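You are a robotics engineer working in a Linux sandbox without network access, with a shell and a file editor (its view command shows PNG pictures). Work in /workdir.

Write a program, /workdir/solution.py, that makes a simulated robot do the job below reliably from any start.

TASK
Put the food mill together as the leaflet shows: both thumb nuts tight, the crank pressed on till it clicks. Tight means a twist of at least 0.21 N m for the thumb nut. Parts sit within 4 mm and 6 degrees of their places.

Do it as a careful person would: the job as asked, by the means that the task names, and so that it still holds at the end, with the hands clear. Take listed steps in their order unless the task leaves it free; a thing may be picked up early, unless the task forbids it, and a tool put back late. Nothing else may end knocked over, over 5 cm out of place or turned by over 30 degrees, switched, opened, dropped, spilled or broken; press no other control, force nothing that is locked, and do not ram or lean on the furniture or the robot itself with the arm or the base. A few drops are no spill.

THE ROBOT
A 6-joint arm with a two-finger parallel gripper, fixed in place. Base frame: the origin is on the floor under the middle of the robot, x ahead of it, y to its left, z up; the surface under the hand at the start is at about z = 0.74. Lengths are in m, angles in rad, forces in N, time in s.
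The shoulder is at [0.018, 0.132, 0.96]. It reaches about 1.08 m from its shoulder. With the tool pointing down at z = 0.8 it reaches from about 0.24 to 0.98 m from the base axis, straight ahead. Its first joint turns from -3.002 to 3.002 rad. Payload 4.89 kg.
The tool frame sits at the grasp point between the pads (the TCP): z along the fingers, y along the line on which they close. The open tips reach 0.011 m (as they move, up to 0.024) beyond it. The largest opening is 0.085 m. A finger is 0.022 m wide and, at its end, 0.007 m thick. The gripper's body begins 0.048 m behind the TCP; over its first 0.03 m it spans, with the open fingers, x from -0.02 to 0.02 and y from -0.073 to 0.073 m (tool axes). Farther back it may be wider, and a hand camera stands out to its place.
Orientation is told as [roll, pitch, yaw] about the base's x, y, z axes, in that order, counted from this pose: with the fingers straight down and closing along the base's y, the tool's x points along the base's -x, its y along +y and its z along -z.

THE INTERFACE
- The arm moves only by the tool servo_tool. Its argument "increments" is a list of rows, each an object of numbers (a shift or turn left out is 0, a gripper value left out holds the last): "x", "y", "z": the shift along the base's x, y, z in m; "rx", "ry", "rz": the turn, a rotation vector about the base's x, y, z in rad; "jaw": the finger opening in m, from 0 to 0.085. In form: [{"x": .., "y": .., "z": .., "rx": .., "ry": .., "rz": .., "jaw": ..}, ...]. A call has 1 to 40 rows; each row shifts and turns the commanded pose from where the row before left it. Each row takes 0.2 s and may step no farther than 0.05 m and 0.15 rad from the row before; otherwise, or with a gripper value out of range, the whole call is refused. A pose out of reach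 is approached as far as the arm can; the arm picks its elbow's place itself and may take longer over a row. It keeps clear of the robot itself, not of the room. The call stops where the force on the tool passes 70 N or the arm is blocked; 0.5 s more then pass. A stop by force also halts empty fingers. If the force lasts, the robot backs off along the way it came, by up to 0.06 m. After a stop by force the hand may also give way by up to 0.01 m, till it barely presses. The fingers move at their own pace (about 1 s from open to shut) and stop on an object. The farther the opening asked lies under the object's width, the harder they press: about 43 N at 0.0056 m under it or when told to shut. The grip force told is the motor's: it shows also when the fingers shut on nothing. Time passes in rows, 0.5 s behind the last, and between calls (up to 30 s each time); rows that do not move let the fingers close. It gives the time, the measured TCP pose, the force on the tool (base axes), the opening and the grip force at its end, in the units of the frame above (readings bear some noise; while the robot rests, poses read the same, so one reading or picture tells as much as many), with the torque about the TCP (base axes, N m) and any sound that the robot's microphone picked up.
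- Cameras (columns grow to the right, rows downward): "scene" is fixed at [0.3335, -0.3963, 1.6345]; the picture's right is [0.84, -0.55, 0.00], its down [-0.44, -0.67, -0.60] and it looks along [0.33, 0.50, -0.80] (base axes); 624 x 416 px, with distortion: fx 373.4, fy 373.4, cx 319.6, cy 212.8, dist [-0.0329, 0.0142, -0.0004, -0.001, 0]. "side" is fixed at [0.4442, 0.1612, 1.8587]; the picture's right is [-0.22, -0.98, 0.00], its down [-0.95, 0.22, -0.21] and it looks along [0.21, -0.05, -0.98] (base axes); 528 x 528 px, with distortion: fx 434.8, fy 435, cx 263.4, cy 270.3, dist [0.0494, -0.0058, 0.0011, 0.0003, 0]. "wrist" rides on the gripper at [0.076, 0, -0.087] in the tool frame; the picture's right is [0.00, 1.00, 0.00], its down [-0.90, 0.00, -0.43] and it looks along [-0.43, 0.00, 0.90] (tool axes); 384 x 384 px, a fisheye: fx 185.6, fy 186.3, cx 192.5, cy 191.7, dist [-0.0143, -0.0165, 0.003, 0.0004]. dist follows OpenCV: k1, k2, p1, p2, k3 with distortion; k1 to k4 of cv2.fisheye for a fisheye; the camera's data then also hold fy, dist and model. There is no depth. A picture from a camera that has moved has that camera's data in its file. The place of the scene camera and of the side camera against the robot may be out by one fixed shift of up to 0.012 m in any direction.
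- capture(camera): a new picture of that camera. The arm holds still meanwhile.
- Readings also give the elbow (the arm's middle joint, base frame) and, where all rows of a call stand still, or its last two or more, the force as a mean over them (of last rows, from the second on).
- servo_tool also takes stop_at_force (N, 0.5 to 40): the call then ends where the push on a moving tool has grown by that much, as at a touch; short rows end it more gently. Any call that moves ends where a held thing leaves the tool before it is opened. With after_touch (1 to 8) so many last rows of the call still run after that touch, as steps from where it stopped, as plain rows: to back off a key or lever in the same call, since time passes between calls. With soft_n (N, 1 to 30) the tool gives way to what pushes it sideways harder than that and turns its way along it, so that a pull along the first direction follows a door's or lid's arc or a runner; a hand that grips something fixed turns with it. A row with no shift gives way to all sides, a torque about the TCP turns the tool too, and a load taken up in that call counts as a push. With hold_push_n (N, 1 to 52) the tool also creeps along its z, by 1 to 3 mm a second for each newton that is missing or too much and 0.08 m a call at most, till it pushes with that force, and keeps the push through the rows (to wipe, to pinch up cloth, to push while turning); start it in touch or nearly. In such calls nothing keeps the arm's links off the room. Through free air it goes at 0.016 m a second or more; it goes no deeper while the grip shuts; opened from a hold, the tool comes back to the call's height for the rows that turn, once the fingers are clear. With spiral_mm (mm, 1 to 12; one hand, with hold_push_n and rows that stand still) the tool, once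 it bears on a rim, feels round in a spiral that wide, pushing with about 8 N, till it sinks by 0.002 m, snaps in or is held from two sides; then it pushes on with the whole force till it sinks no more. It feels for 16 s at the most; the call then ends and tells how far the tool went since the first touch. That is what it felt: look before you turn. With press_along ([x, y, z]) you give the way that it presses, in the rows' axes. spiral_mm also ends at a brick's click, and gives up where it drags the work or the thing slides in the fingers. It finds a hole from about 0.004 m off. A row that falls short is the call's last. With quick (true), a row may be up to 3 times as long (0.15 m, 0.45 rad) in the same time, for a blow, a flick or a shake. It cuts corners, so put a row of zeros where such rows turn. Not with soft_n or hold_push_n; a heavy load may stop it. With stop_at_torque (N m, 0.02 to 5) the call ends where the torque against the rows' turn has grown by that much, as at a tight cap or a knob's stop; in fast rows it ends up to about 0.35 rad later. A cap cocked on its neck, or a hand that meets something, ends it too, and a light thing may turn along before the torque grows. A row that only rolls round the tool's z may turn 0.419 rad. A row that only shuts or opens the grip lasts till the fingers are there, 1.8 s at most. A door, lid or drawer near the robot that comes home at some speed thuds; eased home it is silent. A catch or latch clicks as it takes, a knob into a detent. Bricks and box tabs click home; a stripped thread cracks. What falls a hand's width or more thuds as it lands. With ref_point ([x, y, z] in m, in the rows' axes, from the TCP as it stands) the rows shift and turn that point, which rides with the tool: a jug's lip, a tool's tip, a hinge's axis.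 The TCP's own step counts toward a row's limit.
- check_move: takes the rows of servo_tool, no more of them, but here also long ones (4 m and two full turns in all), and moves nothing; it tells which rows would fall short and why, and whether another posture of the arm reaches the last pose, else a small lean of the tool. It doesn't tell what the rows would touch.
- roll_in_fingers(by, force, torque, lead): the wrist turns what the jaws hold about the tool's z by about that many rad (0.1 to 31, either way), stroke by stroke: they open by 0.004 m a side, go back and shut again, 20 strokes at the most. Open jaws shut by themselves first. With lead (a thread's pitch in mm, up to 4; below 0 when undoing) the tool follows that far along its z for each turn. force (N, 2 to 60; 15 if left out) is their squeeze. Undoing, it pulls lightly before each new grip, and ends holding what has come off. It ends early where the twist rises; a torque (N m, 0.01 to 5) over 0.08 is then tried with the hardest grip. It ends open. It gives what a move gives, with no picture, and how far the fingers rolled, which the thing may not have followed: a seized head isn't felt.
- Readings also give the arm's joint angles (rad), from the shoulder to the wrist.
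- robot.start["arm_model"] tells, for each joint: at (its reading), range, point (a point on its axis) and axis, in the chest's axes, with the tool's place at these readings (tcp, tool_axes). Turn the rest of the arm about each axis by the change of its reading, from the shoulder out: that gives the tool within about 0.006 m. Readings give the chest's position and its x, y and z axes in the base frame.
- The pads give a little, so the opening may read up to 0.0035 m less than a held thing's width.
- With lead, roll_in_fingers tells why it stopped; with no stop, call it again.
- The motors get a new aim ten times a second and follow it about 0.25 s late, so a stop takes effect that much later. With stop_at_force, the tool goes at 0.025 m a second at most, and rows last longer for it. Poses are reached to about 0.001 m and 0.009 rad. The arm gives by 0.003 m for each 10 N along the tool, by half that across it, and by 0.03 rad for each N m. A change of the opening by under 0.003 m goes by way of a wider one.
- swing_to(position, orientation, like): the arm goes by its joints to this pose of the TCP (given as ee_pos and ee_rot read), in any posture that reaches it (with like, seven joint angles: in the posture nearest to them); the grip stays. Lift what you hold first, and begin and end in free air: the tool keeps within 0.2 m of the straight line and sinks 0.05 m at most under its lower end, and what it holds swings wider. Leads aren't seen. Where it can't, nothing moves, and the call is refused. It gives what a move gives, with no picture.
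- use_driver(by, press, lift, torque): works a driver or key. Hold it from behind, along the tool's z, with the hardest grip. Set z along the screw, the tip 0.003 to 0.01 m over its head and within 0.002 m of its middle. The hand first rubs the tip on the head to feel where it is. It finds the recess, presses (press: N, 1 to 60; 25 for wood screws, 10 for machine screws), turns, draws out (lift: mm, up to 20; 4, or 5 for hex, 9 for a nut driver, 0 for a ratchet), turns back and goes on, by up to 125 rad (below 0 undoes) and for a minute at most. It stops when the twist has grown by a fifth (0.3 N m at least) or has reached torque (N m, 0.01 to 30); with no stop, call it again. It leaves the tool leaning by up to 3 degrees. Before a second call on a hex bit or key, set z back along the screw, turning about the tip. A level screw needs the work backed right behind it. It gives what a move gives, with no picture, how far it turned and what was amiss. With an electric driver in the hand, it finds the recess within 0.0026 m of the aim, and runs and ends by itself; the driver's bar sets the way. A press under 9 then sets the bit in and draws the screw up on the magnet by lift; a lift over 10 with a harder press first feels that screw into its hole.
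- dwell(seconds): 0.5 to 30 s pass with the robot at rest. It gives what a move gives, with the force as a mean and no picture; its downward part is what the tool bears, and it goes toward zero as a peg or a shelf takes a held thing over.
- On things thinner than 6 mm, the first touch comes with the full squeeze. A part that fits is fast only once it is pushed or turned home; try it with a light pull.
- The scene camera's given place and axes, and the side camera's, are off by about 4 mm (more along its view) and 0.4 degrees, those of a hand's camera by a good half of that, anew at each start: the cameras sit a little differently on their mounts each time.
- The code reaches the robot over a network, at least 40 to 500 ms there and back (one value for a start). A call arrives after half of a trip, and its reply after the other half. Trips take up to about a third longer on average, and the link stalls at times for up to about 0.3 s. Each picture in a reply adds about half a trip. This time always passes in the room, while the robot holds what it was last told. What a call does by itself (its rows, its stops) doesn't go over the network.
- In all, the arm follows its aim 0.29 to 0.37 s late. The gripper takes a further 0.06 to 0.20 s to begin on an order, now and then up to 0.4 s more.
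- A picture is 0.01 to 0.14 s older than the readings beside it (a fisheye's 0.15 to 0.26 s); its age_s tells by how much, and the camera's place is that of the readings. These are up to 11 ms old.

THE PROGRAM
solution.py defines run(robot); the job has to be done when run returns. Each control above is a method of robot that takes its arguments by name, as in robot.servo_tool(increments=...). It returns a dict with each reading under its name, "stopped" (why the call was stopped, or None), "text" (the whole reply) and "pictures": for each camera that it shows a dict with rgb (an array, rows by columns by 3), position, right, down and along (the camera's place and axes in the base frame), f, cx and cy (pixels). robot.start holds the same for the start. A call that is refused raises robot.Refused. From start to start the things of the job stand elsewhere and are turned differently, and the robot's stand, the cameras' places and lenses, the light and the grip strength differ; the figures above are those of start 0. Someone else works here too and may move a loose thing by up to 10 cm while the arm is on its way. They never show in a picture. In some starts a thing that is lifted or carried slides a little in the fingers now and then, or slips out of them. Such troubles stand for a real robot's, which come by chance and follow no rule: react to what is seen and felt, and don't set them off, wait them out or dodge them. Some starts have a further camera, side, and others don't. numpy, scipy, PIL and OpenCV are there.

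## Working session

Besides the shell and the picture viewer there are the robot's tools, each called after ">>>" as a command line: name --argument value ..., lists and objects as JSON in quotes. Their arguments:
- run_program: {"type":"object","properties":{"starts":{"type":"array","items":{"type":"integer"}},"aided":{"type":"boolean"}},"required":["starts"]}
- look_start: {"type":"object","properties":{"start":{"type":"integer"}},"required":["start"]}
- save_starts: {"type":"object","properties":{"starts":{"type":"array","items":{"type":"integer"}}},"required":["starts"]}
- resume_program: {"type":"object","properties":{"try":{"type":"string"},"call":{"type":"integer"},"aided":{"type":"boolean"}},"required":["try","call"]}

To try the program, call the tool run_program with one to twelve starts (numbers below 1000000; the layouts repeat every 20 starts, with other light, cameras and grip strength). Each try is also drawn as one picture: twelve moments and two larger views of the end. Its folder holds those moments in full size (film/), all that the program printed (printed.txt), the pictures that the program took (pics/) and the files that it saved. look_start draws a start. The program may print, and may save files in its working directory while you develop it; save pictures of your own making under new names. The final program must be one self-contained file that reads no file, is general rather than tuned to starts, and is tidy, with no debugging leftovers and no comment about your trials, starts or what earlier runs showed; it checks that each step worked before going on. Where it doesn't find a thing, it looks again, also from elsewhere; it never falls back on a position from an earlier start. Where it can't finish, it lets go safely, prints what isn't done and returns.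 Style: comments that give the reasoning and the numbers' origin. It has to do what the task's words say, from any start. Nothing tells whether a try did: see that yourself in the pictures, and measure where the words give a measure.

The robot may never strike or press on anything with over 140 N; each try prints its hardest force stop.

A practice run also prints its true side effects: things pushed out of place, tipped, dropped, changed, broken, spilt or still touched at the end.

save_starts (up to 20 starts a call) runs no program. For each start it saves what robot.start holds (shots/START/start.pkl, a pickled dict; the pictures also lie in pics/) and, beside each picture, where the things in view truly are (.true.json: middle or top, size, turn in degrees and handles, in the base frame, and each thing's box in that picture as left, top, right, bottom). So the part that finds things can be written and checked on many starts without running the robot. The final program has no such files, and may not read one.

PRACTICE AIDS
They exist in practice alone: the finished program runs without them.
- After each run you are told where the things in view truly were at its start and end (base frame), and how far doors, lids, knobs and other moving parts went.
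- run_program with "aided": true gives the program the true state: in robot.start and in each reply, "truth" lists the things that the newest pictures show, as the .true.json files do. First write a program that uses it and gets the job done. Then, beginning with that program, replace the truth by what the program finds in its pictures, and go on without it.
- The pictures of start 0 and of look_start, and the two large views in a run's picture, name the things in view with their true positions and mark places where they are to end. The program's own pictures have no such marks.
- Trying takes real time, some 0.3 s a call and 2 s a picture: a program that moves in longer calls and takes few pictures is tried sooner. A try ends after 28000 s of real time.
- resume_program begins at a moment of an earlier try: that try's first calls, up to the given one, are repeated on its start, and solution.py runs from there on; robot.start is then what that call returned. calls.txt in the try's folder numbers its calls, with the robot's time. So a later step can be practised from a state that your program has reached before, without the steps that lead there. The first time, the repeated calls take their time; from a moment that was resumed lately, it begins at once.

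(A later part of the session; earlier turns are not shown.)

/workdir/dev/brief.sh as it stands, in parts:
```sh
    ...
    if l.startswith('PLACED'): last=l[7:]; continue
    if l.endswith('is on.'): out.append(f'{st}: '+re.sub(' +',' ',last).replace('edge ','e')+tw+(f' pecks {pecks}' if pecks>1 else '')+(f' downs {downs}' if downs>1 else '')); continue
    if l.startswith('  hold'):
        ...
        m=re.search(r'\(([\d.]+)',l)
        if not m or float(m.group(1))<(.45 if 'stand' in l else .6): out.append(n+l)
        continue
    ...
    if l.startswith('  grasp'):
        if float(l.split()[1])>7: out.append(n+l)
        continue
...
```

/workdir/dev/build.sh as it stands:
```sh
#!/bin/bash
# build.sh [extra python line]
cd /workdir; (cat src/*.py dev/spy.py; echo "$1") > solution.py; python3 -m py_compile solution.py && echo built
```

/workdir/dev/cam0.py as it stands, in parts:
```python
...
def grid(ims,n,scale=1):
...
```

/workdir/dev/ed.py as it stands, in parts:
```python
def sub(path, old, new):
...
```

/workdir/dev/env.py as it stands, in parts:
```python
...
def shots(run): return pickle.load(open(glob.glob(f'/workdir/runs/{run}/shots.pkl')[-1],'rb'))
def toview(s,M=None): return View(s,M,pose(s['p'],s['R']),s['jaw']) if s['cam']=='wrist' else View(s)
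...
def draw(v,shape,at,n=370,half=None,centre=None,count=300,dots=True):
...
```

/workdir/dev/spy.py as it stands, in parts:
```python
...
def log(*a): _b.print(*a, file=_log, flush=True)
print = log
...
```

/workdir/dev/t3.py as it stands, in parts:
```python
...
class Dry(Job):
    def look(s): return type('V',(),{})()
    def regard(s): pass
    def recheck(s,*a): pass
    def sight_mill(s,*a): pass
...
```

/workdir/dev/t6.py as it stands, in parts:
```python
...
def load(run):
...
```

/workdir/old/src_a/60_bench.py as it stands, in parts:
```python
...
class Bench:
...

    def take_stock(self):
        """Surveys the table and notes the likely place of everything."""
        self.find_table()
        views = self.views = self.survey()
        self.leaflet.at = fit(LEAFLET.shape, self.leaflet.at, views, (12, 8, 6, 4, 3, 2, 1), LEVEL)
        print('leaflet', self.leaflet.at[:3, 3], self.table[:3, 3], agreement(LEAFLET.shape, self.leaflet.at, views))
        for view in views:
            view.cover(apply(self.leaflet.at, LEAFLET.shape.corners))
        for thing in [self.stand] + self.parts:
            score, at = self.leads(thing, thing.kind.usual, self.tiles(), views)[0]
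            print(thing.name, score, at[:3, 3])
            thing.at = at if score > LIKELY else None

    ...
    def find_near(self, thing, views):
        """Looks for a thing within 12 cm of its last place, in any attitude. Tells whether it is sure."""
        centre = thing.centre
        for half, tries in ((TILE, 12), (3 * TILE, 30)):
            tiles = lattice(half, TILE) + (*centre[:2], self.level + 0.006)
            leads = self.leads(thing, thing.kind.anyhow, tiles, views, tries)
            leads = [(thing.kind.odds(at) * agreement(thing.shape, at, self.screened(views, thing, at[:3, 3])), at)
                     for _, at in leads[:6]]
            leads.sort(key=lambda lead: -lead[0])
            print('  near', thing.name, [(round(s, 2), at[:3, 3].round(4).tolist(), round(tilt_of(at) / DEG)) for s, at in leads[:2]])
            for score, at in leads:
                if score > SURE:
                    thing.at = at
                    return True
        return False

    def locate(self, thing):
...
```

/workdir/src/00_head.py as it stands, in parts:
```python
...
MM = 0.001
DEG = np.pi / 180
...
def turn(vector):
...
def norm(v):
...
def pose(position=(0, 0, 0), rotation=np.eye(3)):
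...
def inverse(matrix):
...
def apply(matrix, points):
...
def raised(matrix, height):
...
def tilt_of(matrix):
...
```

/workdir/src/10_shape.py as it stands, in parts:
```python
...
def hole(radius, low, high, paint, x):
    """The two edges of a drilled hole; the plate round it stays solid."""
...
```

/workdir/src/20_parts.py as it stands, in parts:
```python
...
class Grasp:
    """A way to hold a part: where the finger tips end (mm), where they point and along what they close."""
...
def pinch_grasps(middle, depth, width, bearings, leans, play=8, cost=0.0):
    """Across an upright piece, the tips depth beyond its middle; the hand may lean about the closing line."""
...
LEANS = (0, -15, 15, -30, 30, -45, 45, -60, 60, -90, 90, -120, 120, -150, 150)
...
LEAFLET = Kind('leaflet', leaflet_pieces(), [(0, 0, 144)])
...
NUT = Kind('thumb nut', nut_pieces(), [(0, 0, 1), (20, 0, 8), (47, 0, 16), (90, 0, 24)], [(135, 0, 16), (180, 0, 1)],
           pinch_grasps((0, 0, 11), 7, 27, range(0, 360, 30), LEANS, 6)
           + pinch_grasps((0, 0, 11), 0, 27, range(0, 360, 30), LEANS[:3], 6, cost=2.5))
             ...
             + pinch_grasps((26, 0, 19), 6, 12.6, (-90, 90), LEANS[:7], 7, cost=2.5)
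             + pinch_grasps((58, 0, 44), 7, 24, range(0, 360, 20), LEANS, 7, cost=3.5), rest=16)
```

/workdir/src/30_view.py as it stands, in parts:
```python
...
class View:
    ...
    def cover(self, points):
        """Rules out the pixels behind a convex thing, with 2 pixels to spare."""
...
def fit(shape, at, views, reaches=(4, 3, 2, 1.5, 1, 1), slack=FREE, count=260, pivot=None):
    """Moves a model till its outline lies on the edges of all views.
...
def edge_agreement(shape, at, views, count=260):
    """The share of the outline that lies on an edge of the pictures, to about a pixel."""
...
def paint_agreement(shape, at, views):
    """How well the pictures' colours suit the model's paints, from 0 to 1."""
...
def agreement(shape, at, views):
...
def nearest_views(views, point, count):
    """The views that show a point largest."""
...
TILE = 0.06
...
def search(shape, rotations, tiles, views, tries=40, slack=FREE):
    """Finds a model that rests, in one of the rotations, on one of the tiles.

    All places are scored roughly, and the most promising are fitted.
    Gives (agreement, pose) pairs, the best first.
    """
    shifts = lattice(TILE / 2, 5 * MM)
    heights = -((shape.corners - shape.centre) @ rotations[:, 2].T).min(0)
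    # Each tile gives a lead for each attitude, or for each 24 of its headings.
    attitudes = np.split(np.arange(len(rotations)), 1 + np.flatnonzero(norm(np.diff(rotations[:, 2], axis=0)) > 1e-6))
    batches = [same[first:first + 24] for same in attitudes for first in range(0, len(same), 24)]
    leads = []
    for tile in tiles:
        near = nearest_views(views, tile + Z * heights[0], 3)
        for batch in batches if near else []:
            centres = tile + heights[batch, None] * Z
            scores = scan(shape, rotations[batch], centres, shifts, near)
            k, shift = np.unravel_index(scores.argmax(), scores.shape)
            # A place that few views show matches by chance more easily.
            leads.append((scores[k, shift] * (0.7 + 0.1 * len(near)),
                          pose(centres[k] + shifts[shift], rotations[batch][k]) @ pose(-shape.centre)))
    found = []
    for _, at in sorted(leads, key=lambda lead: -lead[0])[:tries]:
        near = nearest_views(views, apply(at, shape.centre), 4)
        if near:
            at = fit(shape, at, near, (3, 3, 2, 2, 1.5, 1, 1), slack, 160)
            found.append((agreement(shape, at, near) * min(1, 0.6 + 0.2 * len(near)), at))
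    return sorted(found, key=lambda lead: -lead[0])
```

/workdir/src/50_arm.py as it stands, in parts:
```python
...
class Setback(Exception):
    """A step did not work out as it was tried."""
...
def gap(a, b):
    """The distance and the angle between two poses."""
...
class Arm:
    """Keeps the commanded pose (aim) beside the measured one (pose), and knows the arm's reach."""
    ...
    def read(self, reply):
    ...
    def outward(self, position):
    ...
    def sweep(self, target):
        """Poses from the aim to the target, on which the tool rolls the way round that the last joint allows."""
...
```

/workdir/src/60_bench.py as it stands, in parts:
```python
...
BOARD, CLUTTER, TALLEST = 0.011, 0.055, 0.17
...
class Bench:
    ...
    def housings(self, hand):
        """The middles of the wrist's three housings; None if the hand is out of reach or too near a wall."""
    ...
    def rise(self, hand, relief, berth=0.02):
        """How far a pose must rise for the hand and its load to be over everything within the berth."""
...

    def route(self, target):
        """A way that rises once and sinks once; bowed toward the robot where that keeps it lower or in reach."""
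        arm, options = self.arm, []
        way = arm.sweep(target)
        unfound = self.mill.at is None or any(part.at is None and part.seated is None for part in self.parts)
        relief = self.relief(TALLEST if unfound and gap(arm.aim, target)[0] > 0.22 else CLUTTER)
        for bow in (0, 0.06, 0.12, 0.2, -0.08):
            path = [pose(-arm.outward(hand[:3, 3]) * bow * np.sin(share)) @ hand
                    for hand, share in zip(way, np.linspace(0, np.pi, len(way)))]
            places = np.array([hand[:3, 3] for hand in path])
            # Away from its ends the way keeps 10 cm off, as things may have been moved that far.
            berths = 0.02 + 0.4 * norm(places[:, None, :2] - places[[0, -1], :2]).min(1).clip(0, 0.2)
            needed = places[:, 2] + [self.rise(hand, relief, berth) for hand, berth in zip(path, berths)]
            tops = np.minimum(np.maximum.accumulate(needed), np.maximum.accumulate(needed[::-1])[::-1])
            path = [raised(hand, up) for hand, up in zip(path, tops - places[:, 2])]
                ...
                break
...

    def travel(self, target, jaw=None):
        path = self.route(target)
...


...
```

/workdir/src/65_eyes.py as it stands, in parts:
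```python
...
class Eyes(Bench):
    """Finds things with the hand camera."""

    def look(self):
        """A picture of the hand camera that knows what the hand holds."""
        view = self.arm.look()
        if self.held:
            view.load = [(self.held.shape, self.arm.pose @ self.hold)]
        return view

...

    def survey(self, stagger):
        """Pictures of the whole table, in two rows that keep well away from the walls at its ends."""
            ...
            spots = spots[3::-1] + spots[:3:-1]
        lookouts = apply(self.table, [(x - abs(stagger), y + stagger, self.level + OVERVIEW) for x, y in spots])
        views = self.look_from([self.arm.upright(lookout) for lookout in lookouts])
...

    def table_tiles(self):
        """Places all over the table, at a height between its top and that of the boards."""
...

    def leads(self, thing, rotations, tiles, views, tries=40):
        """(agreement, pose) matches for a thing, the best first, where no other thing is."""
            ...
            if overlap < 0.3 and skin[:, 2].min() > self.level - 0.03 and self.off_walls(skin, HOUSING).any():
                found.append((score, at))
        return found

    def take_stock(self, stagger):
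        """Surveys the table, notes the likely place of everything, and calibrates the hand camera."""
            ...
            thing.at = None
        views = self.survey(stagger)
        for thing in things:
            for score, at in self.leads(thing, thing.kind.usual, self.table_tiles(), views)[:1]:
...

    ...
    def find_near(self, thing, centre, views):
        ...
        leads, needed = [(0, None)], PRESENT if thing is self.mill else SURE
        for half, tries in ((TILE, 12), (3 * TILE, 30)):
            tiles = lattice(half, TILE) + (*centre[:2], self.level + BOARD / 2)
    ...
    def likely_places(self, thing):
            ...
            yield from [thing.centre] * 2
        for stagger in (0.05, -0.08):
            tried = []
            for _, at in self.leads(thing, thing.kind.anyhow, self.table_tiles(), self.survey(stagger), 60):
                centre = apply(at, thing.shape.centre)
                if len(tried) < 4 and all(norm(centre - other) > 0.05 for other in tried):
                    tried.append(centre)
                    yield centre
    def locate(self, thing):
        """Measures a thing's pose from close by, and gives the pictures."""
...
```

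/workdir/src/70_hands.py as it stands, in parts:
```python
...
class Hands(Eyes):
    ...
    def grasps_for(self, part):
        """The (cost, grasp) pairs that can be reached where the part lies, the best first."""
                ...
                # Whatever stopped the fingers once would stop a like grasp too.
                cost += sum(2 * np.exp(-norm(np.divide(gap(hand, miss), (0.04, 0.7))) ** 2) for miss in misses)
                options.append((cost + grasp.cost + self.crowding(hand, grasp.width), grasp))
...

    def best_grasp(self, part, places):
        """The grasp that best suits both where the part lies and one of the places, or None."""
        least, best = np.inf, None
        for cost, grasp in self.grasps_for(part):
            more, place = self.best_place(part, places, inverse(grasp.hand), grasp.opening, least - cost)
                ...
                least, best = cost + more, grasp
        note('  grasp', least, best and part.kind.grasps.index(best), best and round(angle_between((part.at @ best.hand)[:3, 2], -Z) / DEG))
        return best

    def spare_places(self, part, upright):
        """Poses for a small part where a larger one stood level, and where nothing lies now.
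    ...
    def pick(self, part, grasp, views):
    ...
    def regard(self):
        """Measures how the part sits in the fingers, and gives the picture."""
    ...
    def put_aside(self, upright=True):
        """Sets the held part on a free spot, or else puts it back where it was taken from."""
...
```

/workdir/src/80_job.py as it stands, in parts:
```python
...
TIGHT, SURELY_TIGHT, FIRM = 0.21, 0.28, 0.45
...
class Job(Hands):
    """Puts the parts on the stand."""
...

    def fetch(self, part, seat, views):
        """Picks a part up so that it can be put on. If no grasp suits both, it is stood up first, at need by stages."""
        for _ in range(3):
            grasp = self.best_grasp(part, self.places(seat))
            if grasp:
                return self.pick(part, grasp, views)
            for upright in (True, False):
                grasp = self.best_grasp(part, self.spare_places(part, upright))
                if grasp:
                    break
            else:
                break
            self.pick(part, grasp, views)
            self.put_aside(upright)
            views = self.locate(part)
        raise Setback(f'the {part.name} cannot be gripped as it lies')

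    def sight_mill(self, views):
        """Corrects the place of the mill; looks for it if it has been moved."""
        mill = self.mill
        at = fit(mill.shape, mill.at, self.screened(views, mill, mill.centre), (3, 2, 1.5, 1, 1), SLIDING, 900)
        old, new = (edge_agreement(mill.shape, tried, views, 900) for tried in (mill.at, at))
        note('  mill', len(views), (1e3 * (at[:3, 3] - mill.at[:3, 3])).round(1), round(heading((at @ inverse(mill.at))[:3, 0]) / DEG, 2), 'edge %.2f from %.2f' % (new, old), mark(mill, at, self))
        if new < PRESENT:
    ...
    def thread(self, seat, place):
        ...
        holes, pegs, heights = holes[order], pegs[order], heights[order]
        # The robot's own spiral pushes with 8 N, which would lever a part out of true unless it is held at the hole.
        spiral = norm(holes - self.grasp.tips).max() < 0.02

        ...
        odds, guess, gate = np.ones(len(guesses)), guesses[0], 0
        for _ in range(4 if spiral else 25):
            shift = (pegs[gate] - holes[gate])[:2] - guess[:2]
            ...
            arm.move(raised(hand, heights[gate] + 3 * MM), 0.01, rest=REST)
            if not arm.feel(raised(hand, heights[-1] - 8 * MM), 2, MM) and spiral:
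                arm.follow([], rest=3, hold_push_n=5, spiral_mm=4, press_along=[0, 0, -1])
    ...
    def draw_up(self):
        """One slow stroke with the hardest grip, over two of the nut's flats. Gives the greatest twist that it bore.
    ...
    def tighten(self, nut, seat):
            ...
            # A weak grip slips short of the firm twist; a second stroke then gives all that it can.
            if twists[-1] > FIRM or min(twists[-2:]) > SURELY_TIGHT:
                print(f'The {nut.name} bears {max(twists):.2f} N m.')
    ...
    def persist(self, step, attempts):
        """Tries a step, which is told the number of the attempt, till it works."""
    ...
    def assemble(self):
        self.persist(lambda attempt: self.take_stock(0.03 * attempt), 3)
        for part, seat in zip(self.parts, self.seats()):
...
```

View /workdir/v/a.png

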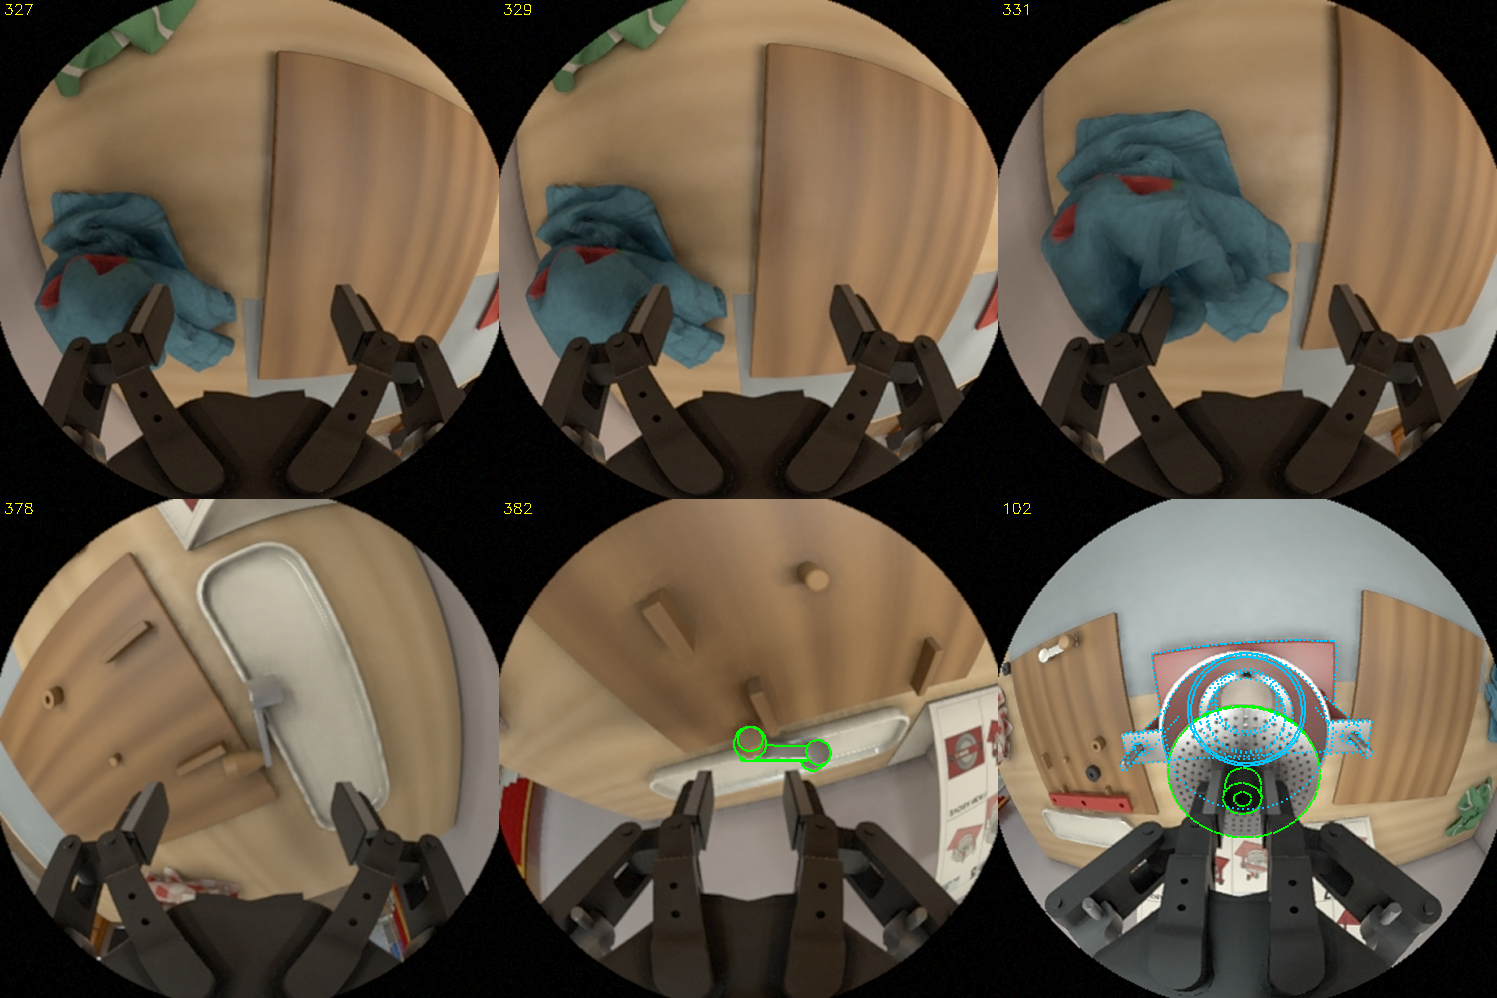

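```bash
cd /workdir && grep -H 'left the tool' runs/02[129]_*/log.txt | sed -E "s/log.txt//; s/runs.//; s/'//g; s/ F \[.* w / w /; s/; the commanded.*//" | cut -c1-220; cd dev; export OMP_NUM_THREADS=1; python3 - <<'EOF'
from t6 import *
run='029_start77'; j,st=load(run); j.level=st['level']
S=[s for s in shots(run) if s['cam']=='wrist']
print([s['n'] for s in S if 290<s['n']<372])
at=[a for s in S if s['n'] in range(368,372) for n,a in s.get('fits',[])][0]; print(at[:3,3],tilt_of(at)/DEG, apply(inverse(j.table),at[:3,3]))
ims=[]
for lo,hi in ((0,17),(304,320),(346,362)):
    V=[toview(s,st['mount']) for s in S if lo<s['n']<hi]
    print(len(V),[round(agreement(NUT.shape,at,[v]),2) for v in nearest_views(V,at[:3,3],4)])
    for v in V: v.cover(apply(j.leaflet.at, LEAFLET.shape.corners))
    near=nearest_views(V,at[:3,3],4); a=fit(NUT.shape,at,near)
    print('  ',[(round(edge_agreement(NUT.shape,a,[v]),2),round(paint_agreement(NUT.shape,a,[v]),2)) for v in near])
    ims+=[draw(v,NUT.shape,a,240,0.04,dots=False) for v in (near*4)[:4]]
    for p in j.parts: p.at=None
    print('  ',[(round(s,2),a[:3,3].round(2).tolist()) for s,a in j.leads(j.parts[6],NUT.anyhow,j.table_tiles(),V,60)[:12:2]])
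put('a',grid(ims,4))
EOF
```

```text
022_start41/:#229 servo {n: 14, d: [119.6, 228.5, 155.5]} 512.3 [0.7062, -0.0946, 0.9717] w 0.0 30.4 heard: thud | stopped in row 14: the held thing left the tool
022_start50/:#361 servo {n: 2, d: [0.0, 0.0, 0.0], jaw: 0.0} 1034.1 [0.7636, -0.3997, 0.778] w 0.0294 22.7 stopped in row 1: the held thing left the tool
022_start50/:#377 servo {n: 2, d: [0.0, 0.0, 0.0], jaw: 0.0} 1060.7 [0.7662, -0.4147, 0.7831] w 0.0 16.2 stopped in row 2: the held thing left the tool
022_start50/:#426 servo {n: 27, d: [27.6, 685.8, 40.7]} 1164.8 [0.8138, 0.2863, 0.8674] w 0.0001 18.3 heard: thud | stopped in row 26: the held thing left the tool
022_start57/:#403 servo {n: 2, d: [0.0, 0.0, 0.0], jaw: 0.0} 1167.8 [0.6772, 0.36, 0.7892] w 0.0 27.7 stopped in row 2: the held thing left the tool
029_start58/:#365 servo {n: 21, d: [-383.7, 334.6, 166.4]} 1063.1 [0.5568, 0.0095, 0.9607] w 0.0002 26.9 heard: thud | stopped in row 18: the held thing left the tool
029_start63/:#200 servo {n: 15, d: [21.6, 330.6, 154.6]} 432.8 [0.6948, -0.0258, 0.9462] w 0.0 18.8 stopped in row 12: the held thing left the tool
029_start72/:#165 servo {stop_at_force: 12, n: 6, d: [0.0, 0.0, 35.0]} 389.2 [0.7251, -0.2223, 0.819] w 0.0 24.7 stopped in row 6: the held thing left the tool
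[291, 293, 295, 297, 299, 301, 303, 305, 307, 309, 311, 313, 315, 317, 319, 321, 323, 325, 327, 329, 331, 335, 337, 339, 341, 343, 345, 347, 349, 351, 353, 355, 357, 359, 361, 363, 365, 367, 369, 371]
[0.59 0.58 0.75] 91.30656060368563 [-0.03 -0.15  0.75]
8 [np.float64(0.53), np.float64(0.54), np.float64(0.4), np.float64(0.4)]
   [(np.float64(0.62), np.float64(0.86)), (np.float64(0.62), np.float64(0.85)), (np.float64(0.68), np.float64(0.61)), (np.float64(0.61), np.float64(0.58))]
   [(np.float64(0.71), [0.56, 0.38, 0.75]), (np.float64(0.69), [0.56, 0.38, 0.75]), (np.float64(0.51), [0.56, 0.38, 0.77]), (np.float64(0.48), [0.59, 0.58, 0.75]), (np.float64(0.43), [0.57, 0.39, 0.76]), (np.float64(0.39), [0.2, 1.14, 0.76])]
8 [np.float64(0.46), np.float64(0.44), np.float64(0.43), np.float64(0.33)]
   [(np.float64(0.62), np.float64(0.76)), (np.float64(0.72), np.float64(0.61)), (np.float64(0.59), np.float64(0.73)), (np.float64(0.56), np.float64(0.54))]
   [(np.float64(0.43), [0.2, 1.12, 0.75]), (np.float64(0.41), [0.21, 1.1, 0.76]), (np.float64(0.41), [0.23, 1.13, 0.76]), (np.float64(0.4), [0.25, 1.14, 0.74]), (np.float64(0.38), [0.21, 1.12, 0.78]), (np.float64(0.36), [0.08, 1.12, 0.76])]
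8 [np.float64(0.44), np.float64(0.44), np.float64(0.45), np.float64(0.37)]
   [(np.float64(0.61), np.float64(0.73)), (np.float64(0.72), np.float64(0.6)), (np.float64(0.62), np.float64(0.72)), (np.float64(0.56), np.float64(0.6))]
   [(np.float64(0.44), [0.59, 0.58, 0.75]), (np.float64(0.42), [0.08, 1.12, 0.74]), (np.float64(0.4), [0.59, 0.6, 0.74]), (np.float64(0.38), [0.08, 1.12, 0.74]), (np.float64(0.37), [0.08, 1.12, 0.75]), (np.float64(0.34), [0.24, 1.13, 0.75])]
```

View /workdir/v/a.png

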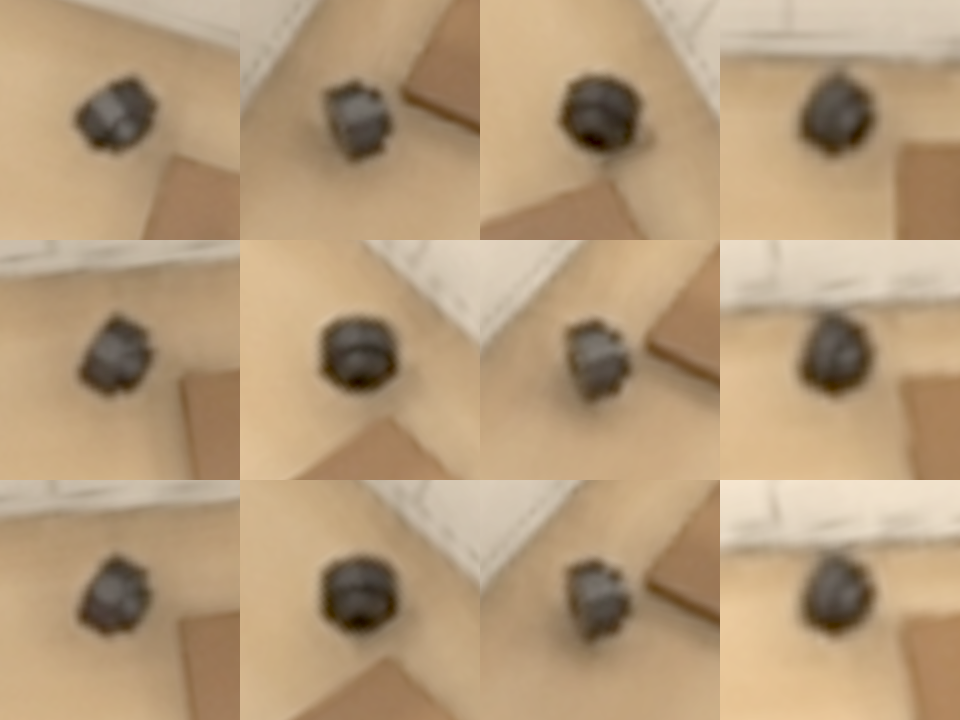

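```bash
cd /workdir/dev && export OMP_NUM_THREADS=1 OPENBLAS_NUM_THREADS=1 && python3 - <<'EOF'
from ed import sub
sub('30_view.py', '''    found = []
    for _, at in sorted(leads, key=lambda lead: -lead[0])[:tries]:
        near = nearest_views(views, apply(at, shape.centre), 4)
''', '''    leads.sort(key=lambda lead: -lead[0])
    # Each better lead close by takes 3 percent off, so that one cluttered spot can't use up all tries.
    centres = np.array([apply(at, shape.centre) for _, at in leads[:15 * tries]])
    promise = [leads[k][0] * 0.97 ** (norm(centres[:k] - centre) < TILE).sum() for k, centre in enumerate(centres)]
    found = []
    for k in np.argsort(promise)[::-1][:tries]:
        near = nearest_views(views, centres[k], 4)
''')
sub('30_view.py', "at = fit(shape, at, near, (3, 3, 2, 2, 1.5, 1, 1), slack, 160)", "at = fit(shape, leads[k][1], near, (3, 3, 2, 2, 1.5, 1, 1), slack, 160)")
sub('65_eyes.py', '''    """Finds things with the hand camera."""

''', '''    """Finds things with the hand camera."""

    def __init__(self, robot):
        super().__init__(robot)
        # Each survey is taken from slightly other places, and so sees behind other things.
        self.staggers = itertools.cycle((0, 0.05, -0.08, 0.09, -0.04))

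''')
sub('65_eyes.py', "def survey(self, stagger):", "def survey(self):")
sub('65_eyes.py', "        lookouts = apply(self.table, [(x - abs", "        stagger = next(self.staggers)\n        lookouts = apply(self.table, [(x - abs")
sub('65_eyes.py', "def take_stock(self, stagger):", "def take_stock(self):")
sub('65_eyes.py', "        views = self.survey(stagger)\n", "        views = self.survey()\n")
sub('65_eyes.py', '''        for stagger in (0.05, -0.08):
            tried = []
            for _, at in self.leads(thing, thing.kind.anyhow, self.table_tiles(), self.survey(stagger), 60):
                centre = apply(at, thing.shape.centre)
                if len(tried) < 4 and all''', '''        tried = []
        for most in (3, 7):
            for _, at in self.leads(thing, thing.kind.anyhow, self.table_tiles(), self.survey(), 80):
                centre = apply(at, thing.shape.centre)
                if len(tried) < most and all''')
sub('65_eyes.py', '''                found.append((score, at))
        return found
''', '''                # Things of the job are seldom where the downward hand can't reach them.
                far = thing in self.parts and norm((at[:3, 3] - self.arm.base)[:2]) > 0.98
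                found.append((score * (0.85 if far else 1), at))
        return sorted(found, key=lambda lead: -lead[0])
''')
sub('65_eyes.py', "def leads(self, thing, rotations, tiles, views, tries=40):", "def leads(self, thing, rotations, tiles, views, tries=50):")
sub('65_eyes.py', "((TILE, 12), (3 * TILE, 30))", "((TILE, 16), (3 * TILE, 40))")
sub('80_job.py', "self.persist(lambda attempt: self.take_stock(0.03 * attempt), 3)", "self.persist(lambda _: self.take_stock(), 3)")
sub('80_job.py', "if twists[-1] > FIRM or", "if twists[-1] >= FIRM or")
# crank on its side
sub('20_parts.py', '''             + pinch_grasps((58, 0, 44), 7, 24, range(0, 360, 20), LEANS, 7, cost=3.5), rest=16)''',
'''             + pinch_grasps((58, 0, 44), 7, 24, range(0, 360, 20), LEANS, 7, cost=3.5)
             # Across the flat of its arm, it can be taken out of a tight spot while it lies on its side.
             + [Grasp((28, 2.5 * side, 19), turn(Z * lean * DEG) @ Y * side, Z * flip, 4, 7)
                for side, flip, lean in itertools.product((-1, 1), (-1, 1), LEANS[:3])], rest=16)''')
sub('70_hands.py', "cost += sum(2 * np.exp(", "cost += sum(3 * np.exp(")
sub('70_hands.py', '''    def best_grasp(self, part, places):
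        """The grasp that best suits both where the part lies and one of the places, or None."""
        least, best = np.inf, None
        for cost, grasp in self.grasps_for(part):''', '''    def best_grasp(self, part, options, places, least):
        """The cost, and the grasp (None if none costs under least), that best suits one of the places too."""
        best = None
        for cost, grasp in options:''')
sub('70_hands.py', '''-Z) / DEG))
        return best
''', '''-Z) / DEG))
        return least, best
''')
s=open('/workdir/src/80_job.py').read()
a=s.index('    def fetch('); b=s.index('    def sight_mill')
sub('80_job.py', s[a:b], '''    def fetch(self, part, seat, views):
        """Picks a part up so that it can be put on.

        Where that is awkward, it is first stood up on a free spot, or even just laid there.
        Each such detour counts as much as a very tight grasp, and more each time.
        """
        for detour in (5, 10, 20):
            options, upright = self.grasps_for(part), None
            cost, grasp = self.best_grasp(part, options, self.places(seat), np.inf)
            for stand_up in (True, False):
                cost, better = self.best_grasp(part, options, self.spare_places(part, stand_up), cost - detour)
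                if better:
                    grasp, upright = better, stand_up
            if grasp is None:
                break
            self.pick(part, grasp, views)
            if upright is None:
                return
            self.put_aside(upright)
            views = self.locate(part)
        raise Setback(f'the {part.name} cannot be gripped as it lies')

''')
sub('80_job.py', '''        # The robot's own spiral pushes with 8 N, which would lever a part out of true unless it is held at the hole.
''', '''        # The robot's own spiral comes last, as its 8 N can drag the stand, and only
        # for a part that is held at its hole: any other would be levered out of true.
''')
sub('80_job.py', "for _ in range(4 if spiral else 25):", "for touch in range(8 if spiral else 25):")
sub('80_job.py', "heights[-1] - 8 * MM), 2, MM) and spiral:", "heights[-1] - 8 * MM), 4 if spiral else 2, MM) and spiral and touch > 3:")
# carry round the mill
s=open('/workdir/src/60_bench.py').read()
a=s.index('    def route('); b=s.index('    def travel')
sub('60_bench.py', s[a:b], '''    def crosses_mill(self, path):
        """Whether a load would pass over the mill for nothing. What fell in under the bar could not be got out."""
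        if not self.held:
            return False
        distances = norm((np.array(path) @ self.hold - self.mill.at)[:, :2, 3])
        return distances.min() < min(0.08, distances[[0, -1]].min() - 0.01)

    def route(self, target):
        """A way that rises once and sinks once; bowed where that keeps it lower, in reach or off the mill."""
        arm, options = self.arm, []
        way = arm.sweep(target)
        unfound = self.mill.at is None or any(part.at is None and part.seated is None for part in self.parts)
        relief = self.relief(TALLEST if unfound and gap(arm.aim, target)[0] > 0.22 else CLUTTER)
        for bow, bearing in ((0, 0), (0.06, 180), (0.12, 180), (0.2, 180), (0.08, 0), (0.18, 90), (0.18, -90)):
            path = [pose(turn(Z * bearing * DEG) @ arm.outward(hand[:3, 3]) * bow * np.sin(share)) @ hand
                    for hand, share in zip(way, np.linspace(0, np.pi, len(way)))]
            places = np.array([hand[:3, 3] for hand in path])
            # Away from its ends the way keeps 10 cm off, as things may have been moved that far.
            berths = 0.02 + 0.4 * norm(places[:, None, :2] - places[[0, -1], :2]).min(1).clip(0, 0.2)
            needed = places[:, 2] + [self.rise(hand, relief, berth) for hand, berth in zip(path, berths)]
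            tops = np.minimum(np.maximum.accumulate(needed), np.maximum.accumulate(needed[::-1])[::-1])
            path = [raised(hand, up) for hand, up in zip(path, tops - places[:, 2])]
            faults = sum(self.housings(hand) is None for hand in path) + 0.2 * self.crosses_mill(path)
            options.append((faults + tops.max() + 0.4 * bow, path))
            if not faults and tops.max() < places[[0, -1], 2].max() + 0.03:
                break
        path = min(options, key=lambda option: option[0])[1]
        return [arm.aim] + [hand for hand in path if self.housings(hand) is not None] + [target]

''')
open('spy.py','a').write('''def drops(names, p=1.0, lo=0.1, hi=0.85):
    """practice: lets each of these parts fall once on its way to the mill"""
    follow, bring, rng, done, due = Arm.follow, Job.bring, np.random.default_rng(), set(), []
    def b(job, seat):
        if job.held.name in names and id(job.held) not in done:
            done.add(id(job.held))
            if rng.random() < p: due.append(rng.uniform(lo, hi))
        return bring(job, seat)
    def f(arm, poses, **kw):
        if not due or len(poses) < 3: return follow(arm, poses, **kw)
        follow(arm, poses[:max(1, int(due.pop() * len(poses)))]); log('FORCED DROP', arm.pose[:3, 3])
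        follow(arm, [], jaw=arm.opening + 0.02, rest=2); follow(arm, [], jaw=0, rest=2); return False
    Job.bring, Arm.follow = b, f
''')
s=open('t3.py').read()
s=s.replace("    def regard(s): pass","    def regard(s): pass\n    def draw_up(s): return 1")
open('t3.py','w').write(s)
EOF
python3 t3.py "[0,3,6,8,10]" & python3 t3.py "[12,13,17,18,4]"; wait;  python3 - <<'EOF'
from t6 import *
run='029_start77'; j,st=load(run); j.level=st['level']
S=[s for s in shots(run) if s['cam']=='wrist']
for lo,hi in ((0,17),(304,320),(346,362)):
    V=[toview(s,st['mount']) for s in S if lo<s['n']<hi]
    for v in V: v.cover(apply(j.leaflet.at, LEAFLET.shape.corners))
    j.parts[6].at=None; t=time.time()
    print('  ',[(round(float(s),2),a[:3,3].round(2).tolist()) for s,a in j.leads(j.parts[6],NUT.anyhow,j.table_tiles(),V,80)[:8:2]],time.time()-t)
EOF
```

```text
0 [2.5 12] [-2.5 None] [-7.5 None] bowl; [2.9 17] [-2.1 None] [-7.1 None] hopper; [4.8 2] [-0.2 None] [-5.2 None] sieve disc; [2.0 12] [-3.0 None] [-8.0 None] rotor; [3.0 1] [-2.0 None] [-7.0 None] bridge bar; [5.2 8] [0.2 None] [-4.8 None] thumb nut bears 1.00 N m. thumb nut; [3.9 1] [-1.1 None] [-6.1 None] thumb nut bears 1.00 N m. thumb nut; [4.3 2] [-0.7 None] [-5.7 None] crank; 1168 39
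12 [2.5 12] [-2.5 None] [-7.5 None] bowl; [2.6 18] [-2.4 None] [-7.4 None] hopper; [4.8 1] [-0.2 None] [-5.2 None] sieve disc; [1.8 0] [-3.2 None] [-8.2 None] rotor; [3.1 1] [-1.9 None] [-6.9 None] bridge bar; [4.5 2] [-0.5 None] [-5.5 None] thumb nut bears 1.00 N m. thumb nut; [4.3 1] [-0.7 None] [-5.7 None] thumb nut bears 1.00 N m. thumb nut; [3.5 0] [-1.5 None] [-6.5 None] crank; 1161 45
13 [2.4 11] [-2.6 None] [-7.6 None] bowl; [2.9 17] [-2.1 None] [-7.1 None] hopper; [4.7 1] [-0.3 None] [-5.3 None] sieve disc; [1.8 1] [-3.2 None] [-8.2 None] rotor; [3.0 1] [-2.0 None] [-7.0 None] bridge bar; [7.9 4] [2.9 None] [-2.1 None] thumb nut bears 1.00 N m. thumb nut; [4.2 1] [-0.8 None] [-5.8 None] thumb nut bears 1.00 N m. thumb nut; [3.4 25] [-1.6 None] [-6.6 None] crank; 1128 37
3 [2.8 13] [-2.2 None] [-7.2 None] bowl; [2.8 18] [-2.2 None] [-7.2 None] hopper; [4.7 1] [-0.3 None] [-5.3 None] sieve disc; [1.8 0] [-3.2 None] [-8.2 None] rotor; [3.4 2] [-1.6 None] [-6.6 None] bridge bar; views[0.18 0.26 0.18] [inf None] [inf None] [13.1 31] [8.9 60] [-1.1 None] [-11.1 None] thumb nut bears 1.00 N m. thumb nut; [4.0 1] [-1.0 None] [-6.0 None] thumb nut bears 1.00 N m. thumb nut; [3.9 16] [-1.1 None] [-6.1 None] crank; 1310 44
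6 [2.4 11] [-2.6 None] [-7.6 None] bowl; [2.8 18] [-2.2 None] [-7.2 None] hopper; [4.9 7] [-0.1 None] [-5.1 None] sieve disc; [1.8 0] [-3.2 None] [-8.2 None] rotor; [3.0 2] [-2.0 None] [-7.0 None] bridge bar; [4.0 1] [-1.0 None] [-6.0 None] thumb nut bears 1.00 N m. thumb nut; [3.9 2] [-1.1 None] [-6.1 None] thumb nut bears 1.00 N m. thumb nut; [12.3 37] [7.3 None] [2.3 None] crank; 1156 39
17 [2.4 13] [-2.6 None] [-7.6 None] bowl; [2.8 17] [-2.2 None] [-7.2 None] hopper; [4.9 10] [-0.1 None] [-5.1 None] sieve disc; [1.8 0] [-3.2 None] [-8.2 None] rotor; [3.0 2] [-2.0 None] [-7.0 None] bridge bar; [inf None] [inf None] [9.2 1] [10.7 30] [0.7 None] [-9.3 None] thumb nut bears 1.00 N m. thumb nut; [3.9 1] [-1.1 None] [-6.1 None] thumb nut bears 1.00 N m. thumb nut; [6.7 16] [1.7 None] [-3.3 None] crank; 1315 41
8 [2.5 13] [-2.5 None] [-7.5 None] bowl; [2.8 17] [-2.2 None] [-7.2 None] hopper; [4.9 8] [-0.1 None] [-5.1 None] sieve disc; [2.0 12] [-3.0 None] [-8.0 None] rotor; [3.0 1] [-2.0 None] [-7.0 None] bridge bar; [6.5 15] [1.5 None] [-3.5 None] thumb nut bears 1.00 N m. thumb nut; [4.0 0] [-1.0 None] [-6.0 None] thumb nut bears 1.00 N m. thumb nut; [4.6 15] [-0.4 None] [-5.4 None] crank; 1134 40
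18 [2.5 13] [-2.5 None] [-7.5 None] bowl; [2.9 17] [-2.1 None] [-7.1 None] hopper; [4.9 11] [-0.1 None] [-5.1 None] sieve disc; [1.8 0] [-3.2 None] [-8.2 None] rotor; [3.1 4] [-1.9 None] [-6.9 None] bridge bar; [4.0 2] [-1.0 None] [-6.0 None] thumb nut bears 1.00 N m. thumb nut; [4.4 2] [-0.6 None] [-5.6 None] thumb nut bears 1.00 N m. thumb nut; [4.4 5] [-0.6 None] [-5.6 None] crank; 1175 43
10 [2.5 17] [-2.5 None] [-7.5 None] bowl; [2.7 18] [-2.3 None] [-7.3 None] hopper; [4.9 11] [-0.1 None] [-5.1 None] sieve disc; [1.8 0] [-3.2 None] [-8.2 None] rotor; [3.0 3] [-2.0 None] [-7.0 None] bridge bar; [4.1 1] [-0.9 None] [-5.9 None] thumb nut bears 1.00 N m. thumb nut; [3.9 1] [-1.1 None] [-6.1 None] thumb nut bears 1.00 N m. thumb nut; [10.5 35] [5.5 None] [0.5 None] crank; 1132 44
4 [2.6 13] [-2.4 None] [-7.4 None] bowl; [2.7 12] [-2.3 None] [-7.3 None] hopper; [4.8 0] [-0.2 None] [-5.2 None] sieve disc; [4.6 18] [-0.4 None] [-5.4 None] rotor; [3.2 2] [-1.8 None] [-6.8 None] bridge bar; [4.1 1] [-0.9 None] [-5.9 None] thumb nut bears 1.00 N m. thumb nut; [4.0 1] [-1.0 None] [-6.0 None] thumb nut bears 1.00 N m. thumb nut; [3.5 16] [-1.5 None] [-6.5 None] crank; 1181 45
   [(0.48, [0.59, 0.58, 0.75]), (0.42, [0.22, 1.15, 0.76]), (0.35, [0.59, 0.59, 0.76]), (0.34, [0.59, 0.59, 0.75])] 5.286686420440674
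   [(0.41, [0.59, 0.6, 0.74]), (0.36, [0.2, 1.12, 0.75]), (0.35, [0.21, 1.1, 0.76]), (0.34, [0.2, 1.11, 0.75])] 4.696512460708618
   [(0.44, [0.59, 0.58, 0.75]), (0.38, [0.59, 0.6, 0.74]), (0.36, [0.08, 1.12, 0.74]), (0.32, [0.08, 1.12, 0.74])] 4.809974431991577
```

```bash
cd /workdir && python3 - <<'EOF'
s=open('dev/brief.sh').read()
s=s.replace("if float(l.split()[1])>7: out.append(n+l)","if float(l.split()[1])>7 and 'None' not in l: out.append(n+' grasp %.1f '%float(l.split()[1])+' '.join(l.split()[2:]))")
s=s.replace("if not m or float(m.group(1))<(.45 if 'stand' in l else .6): out.append(n+l)","if (not m or float(m.group(1))<(.4 if 'stand' in l else .6)) and not (out and out[-1].startswith(n+'  near')): out.append(n+l.split('), (')[0])")
s=s.replace("    if l.endswith('is on.'): out","    if l.endswith('is on.') and pecks<2 and downs<2 and 'tw' not in tw and float(last.split()[-1])>.6: continue\n    if l.startswith('The food mill is'): out.append('DONE'); continue\n    if l.endswith('is on.'): out")
open('dev/brief.sh','w').write(s)
EOF
dev/build.sh "drops(['thumb nut','crank','bridge bar'])"
```

```text
built
```

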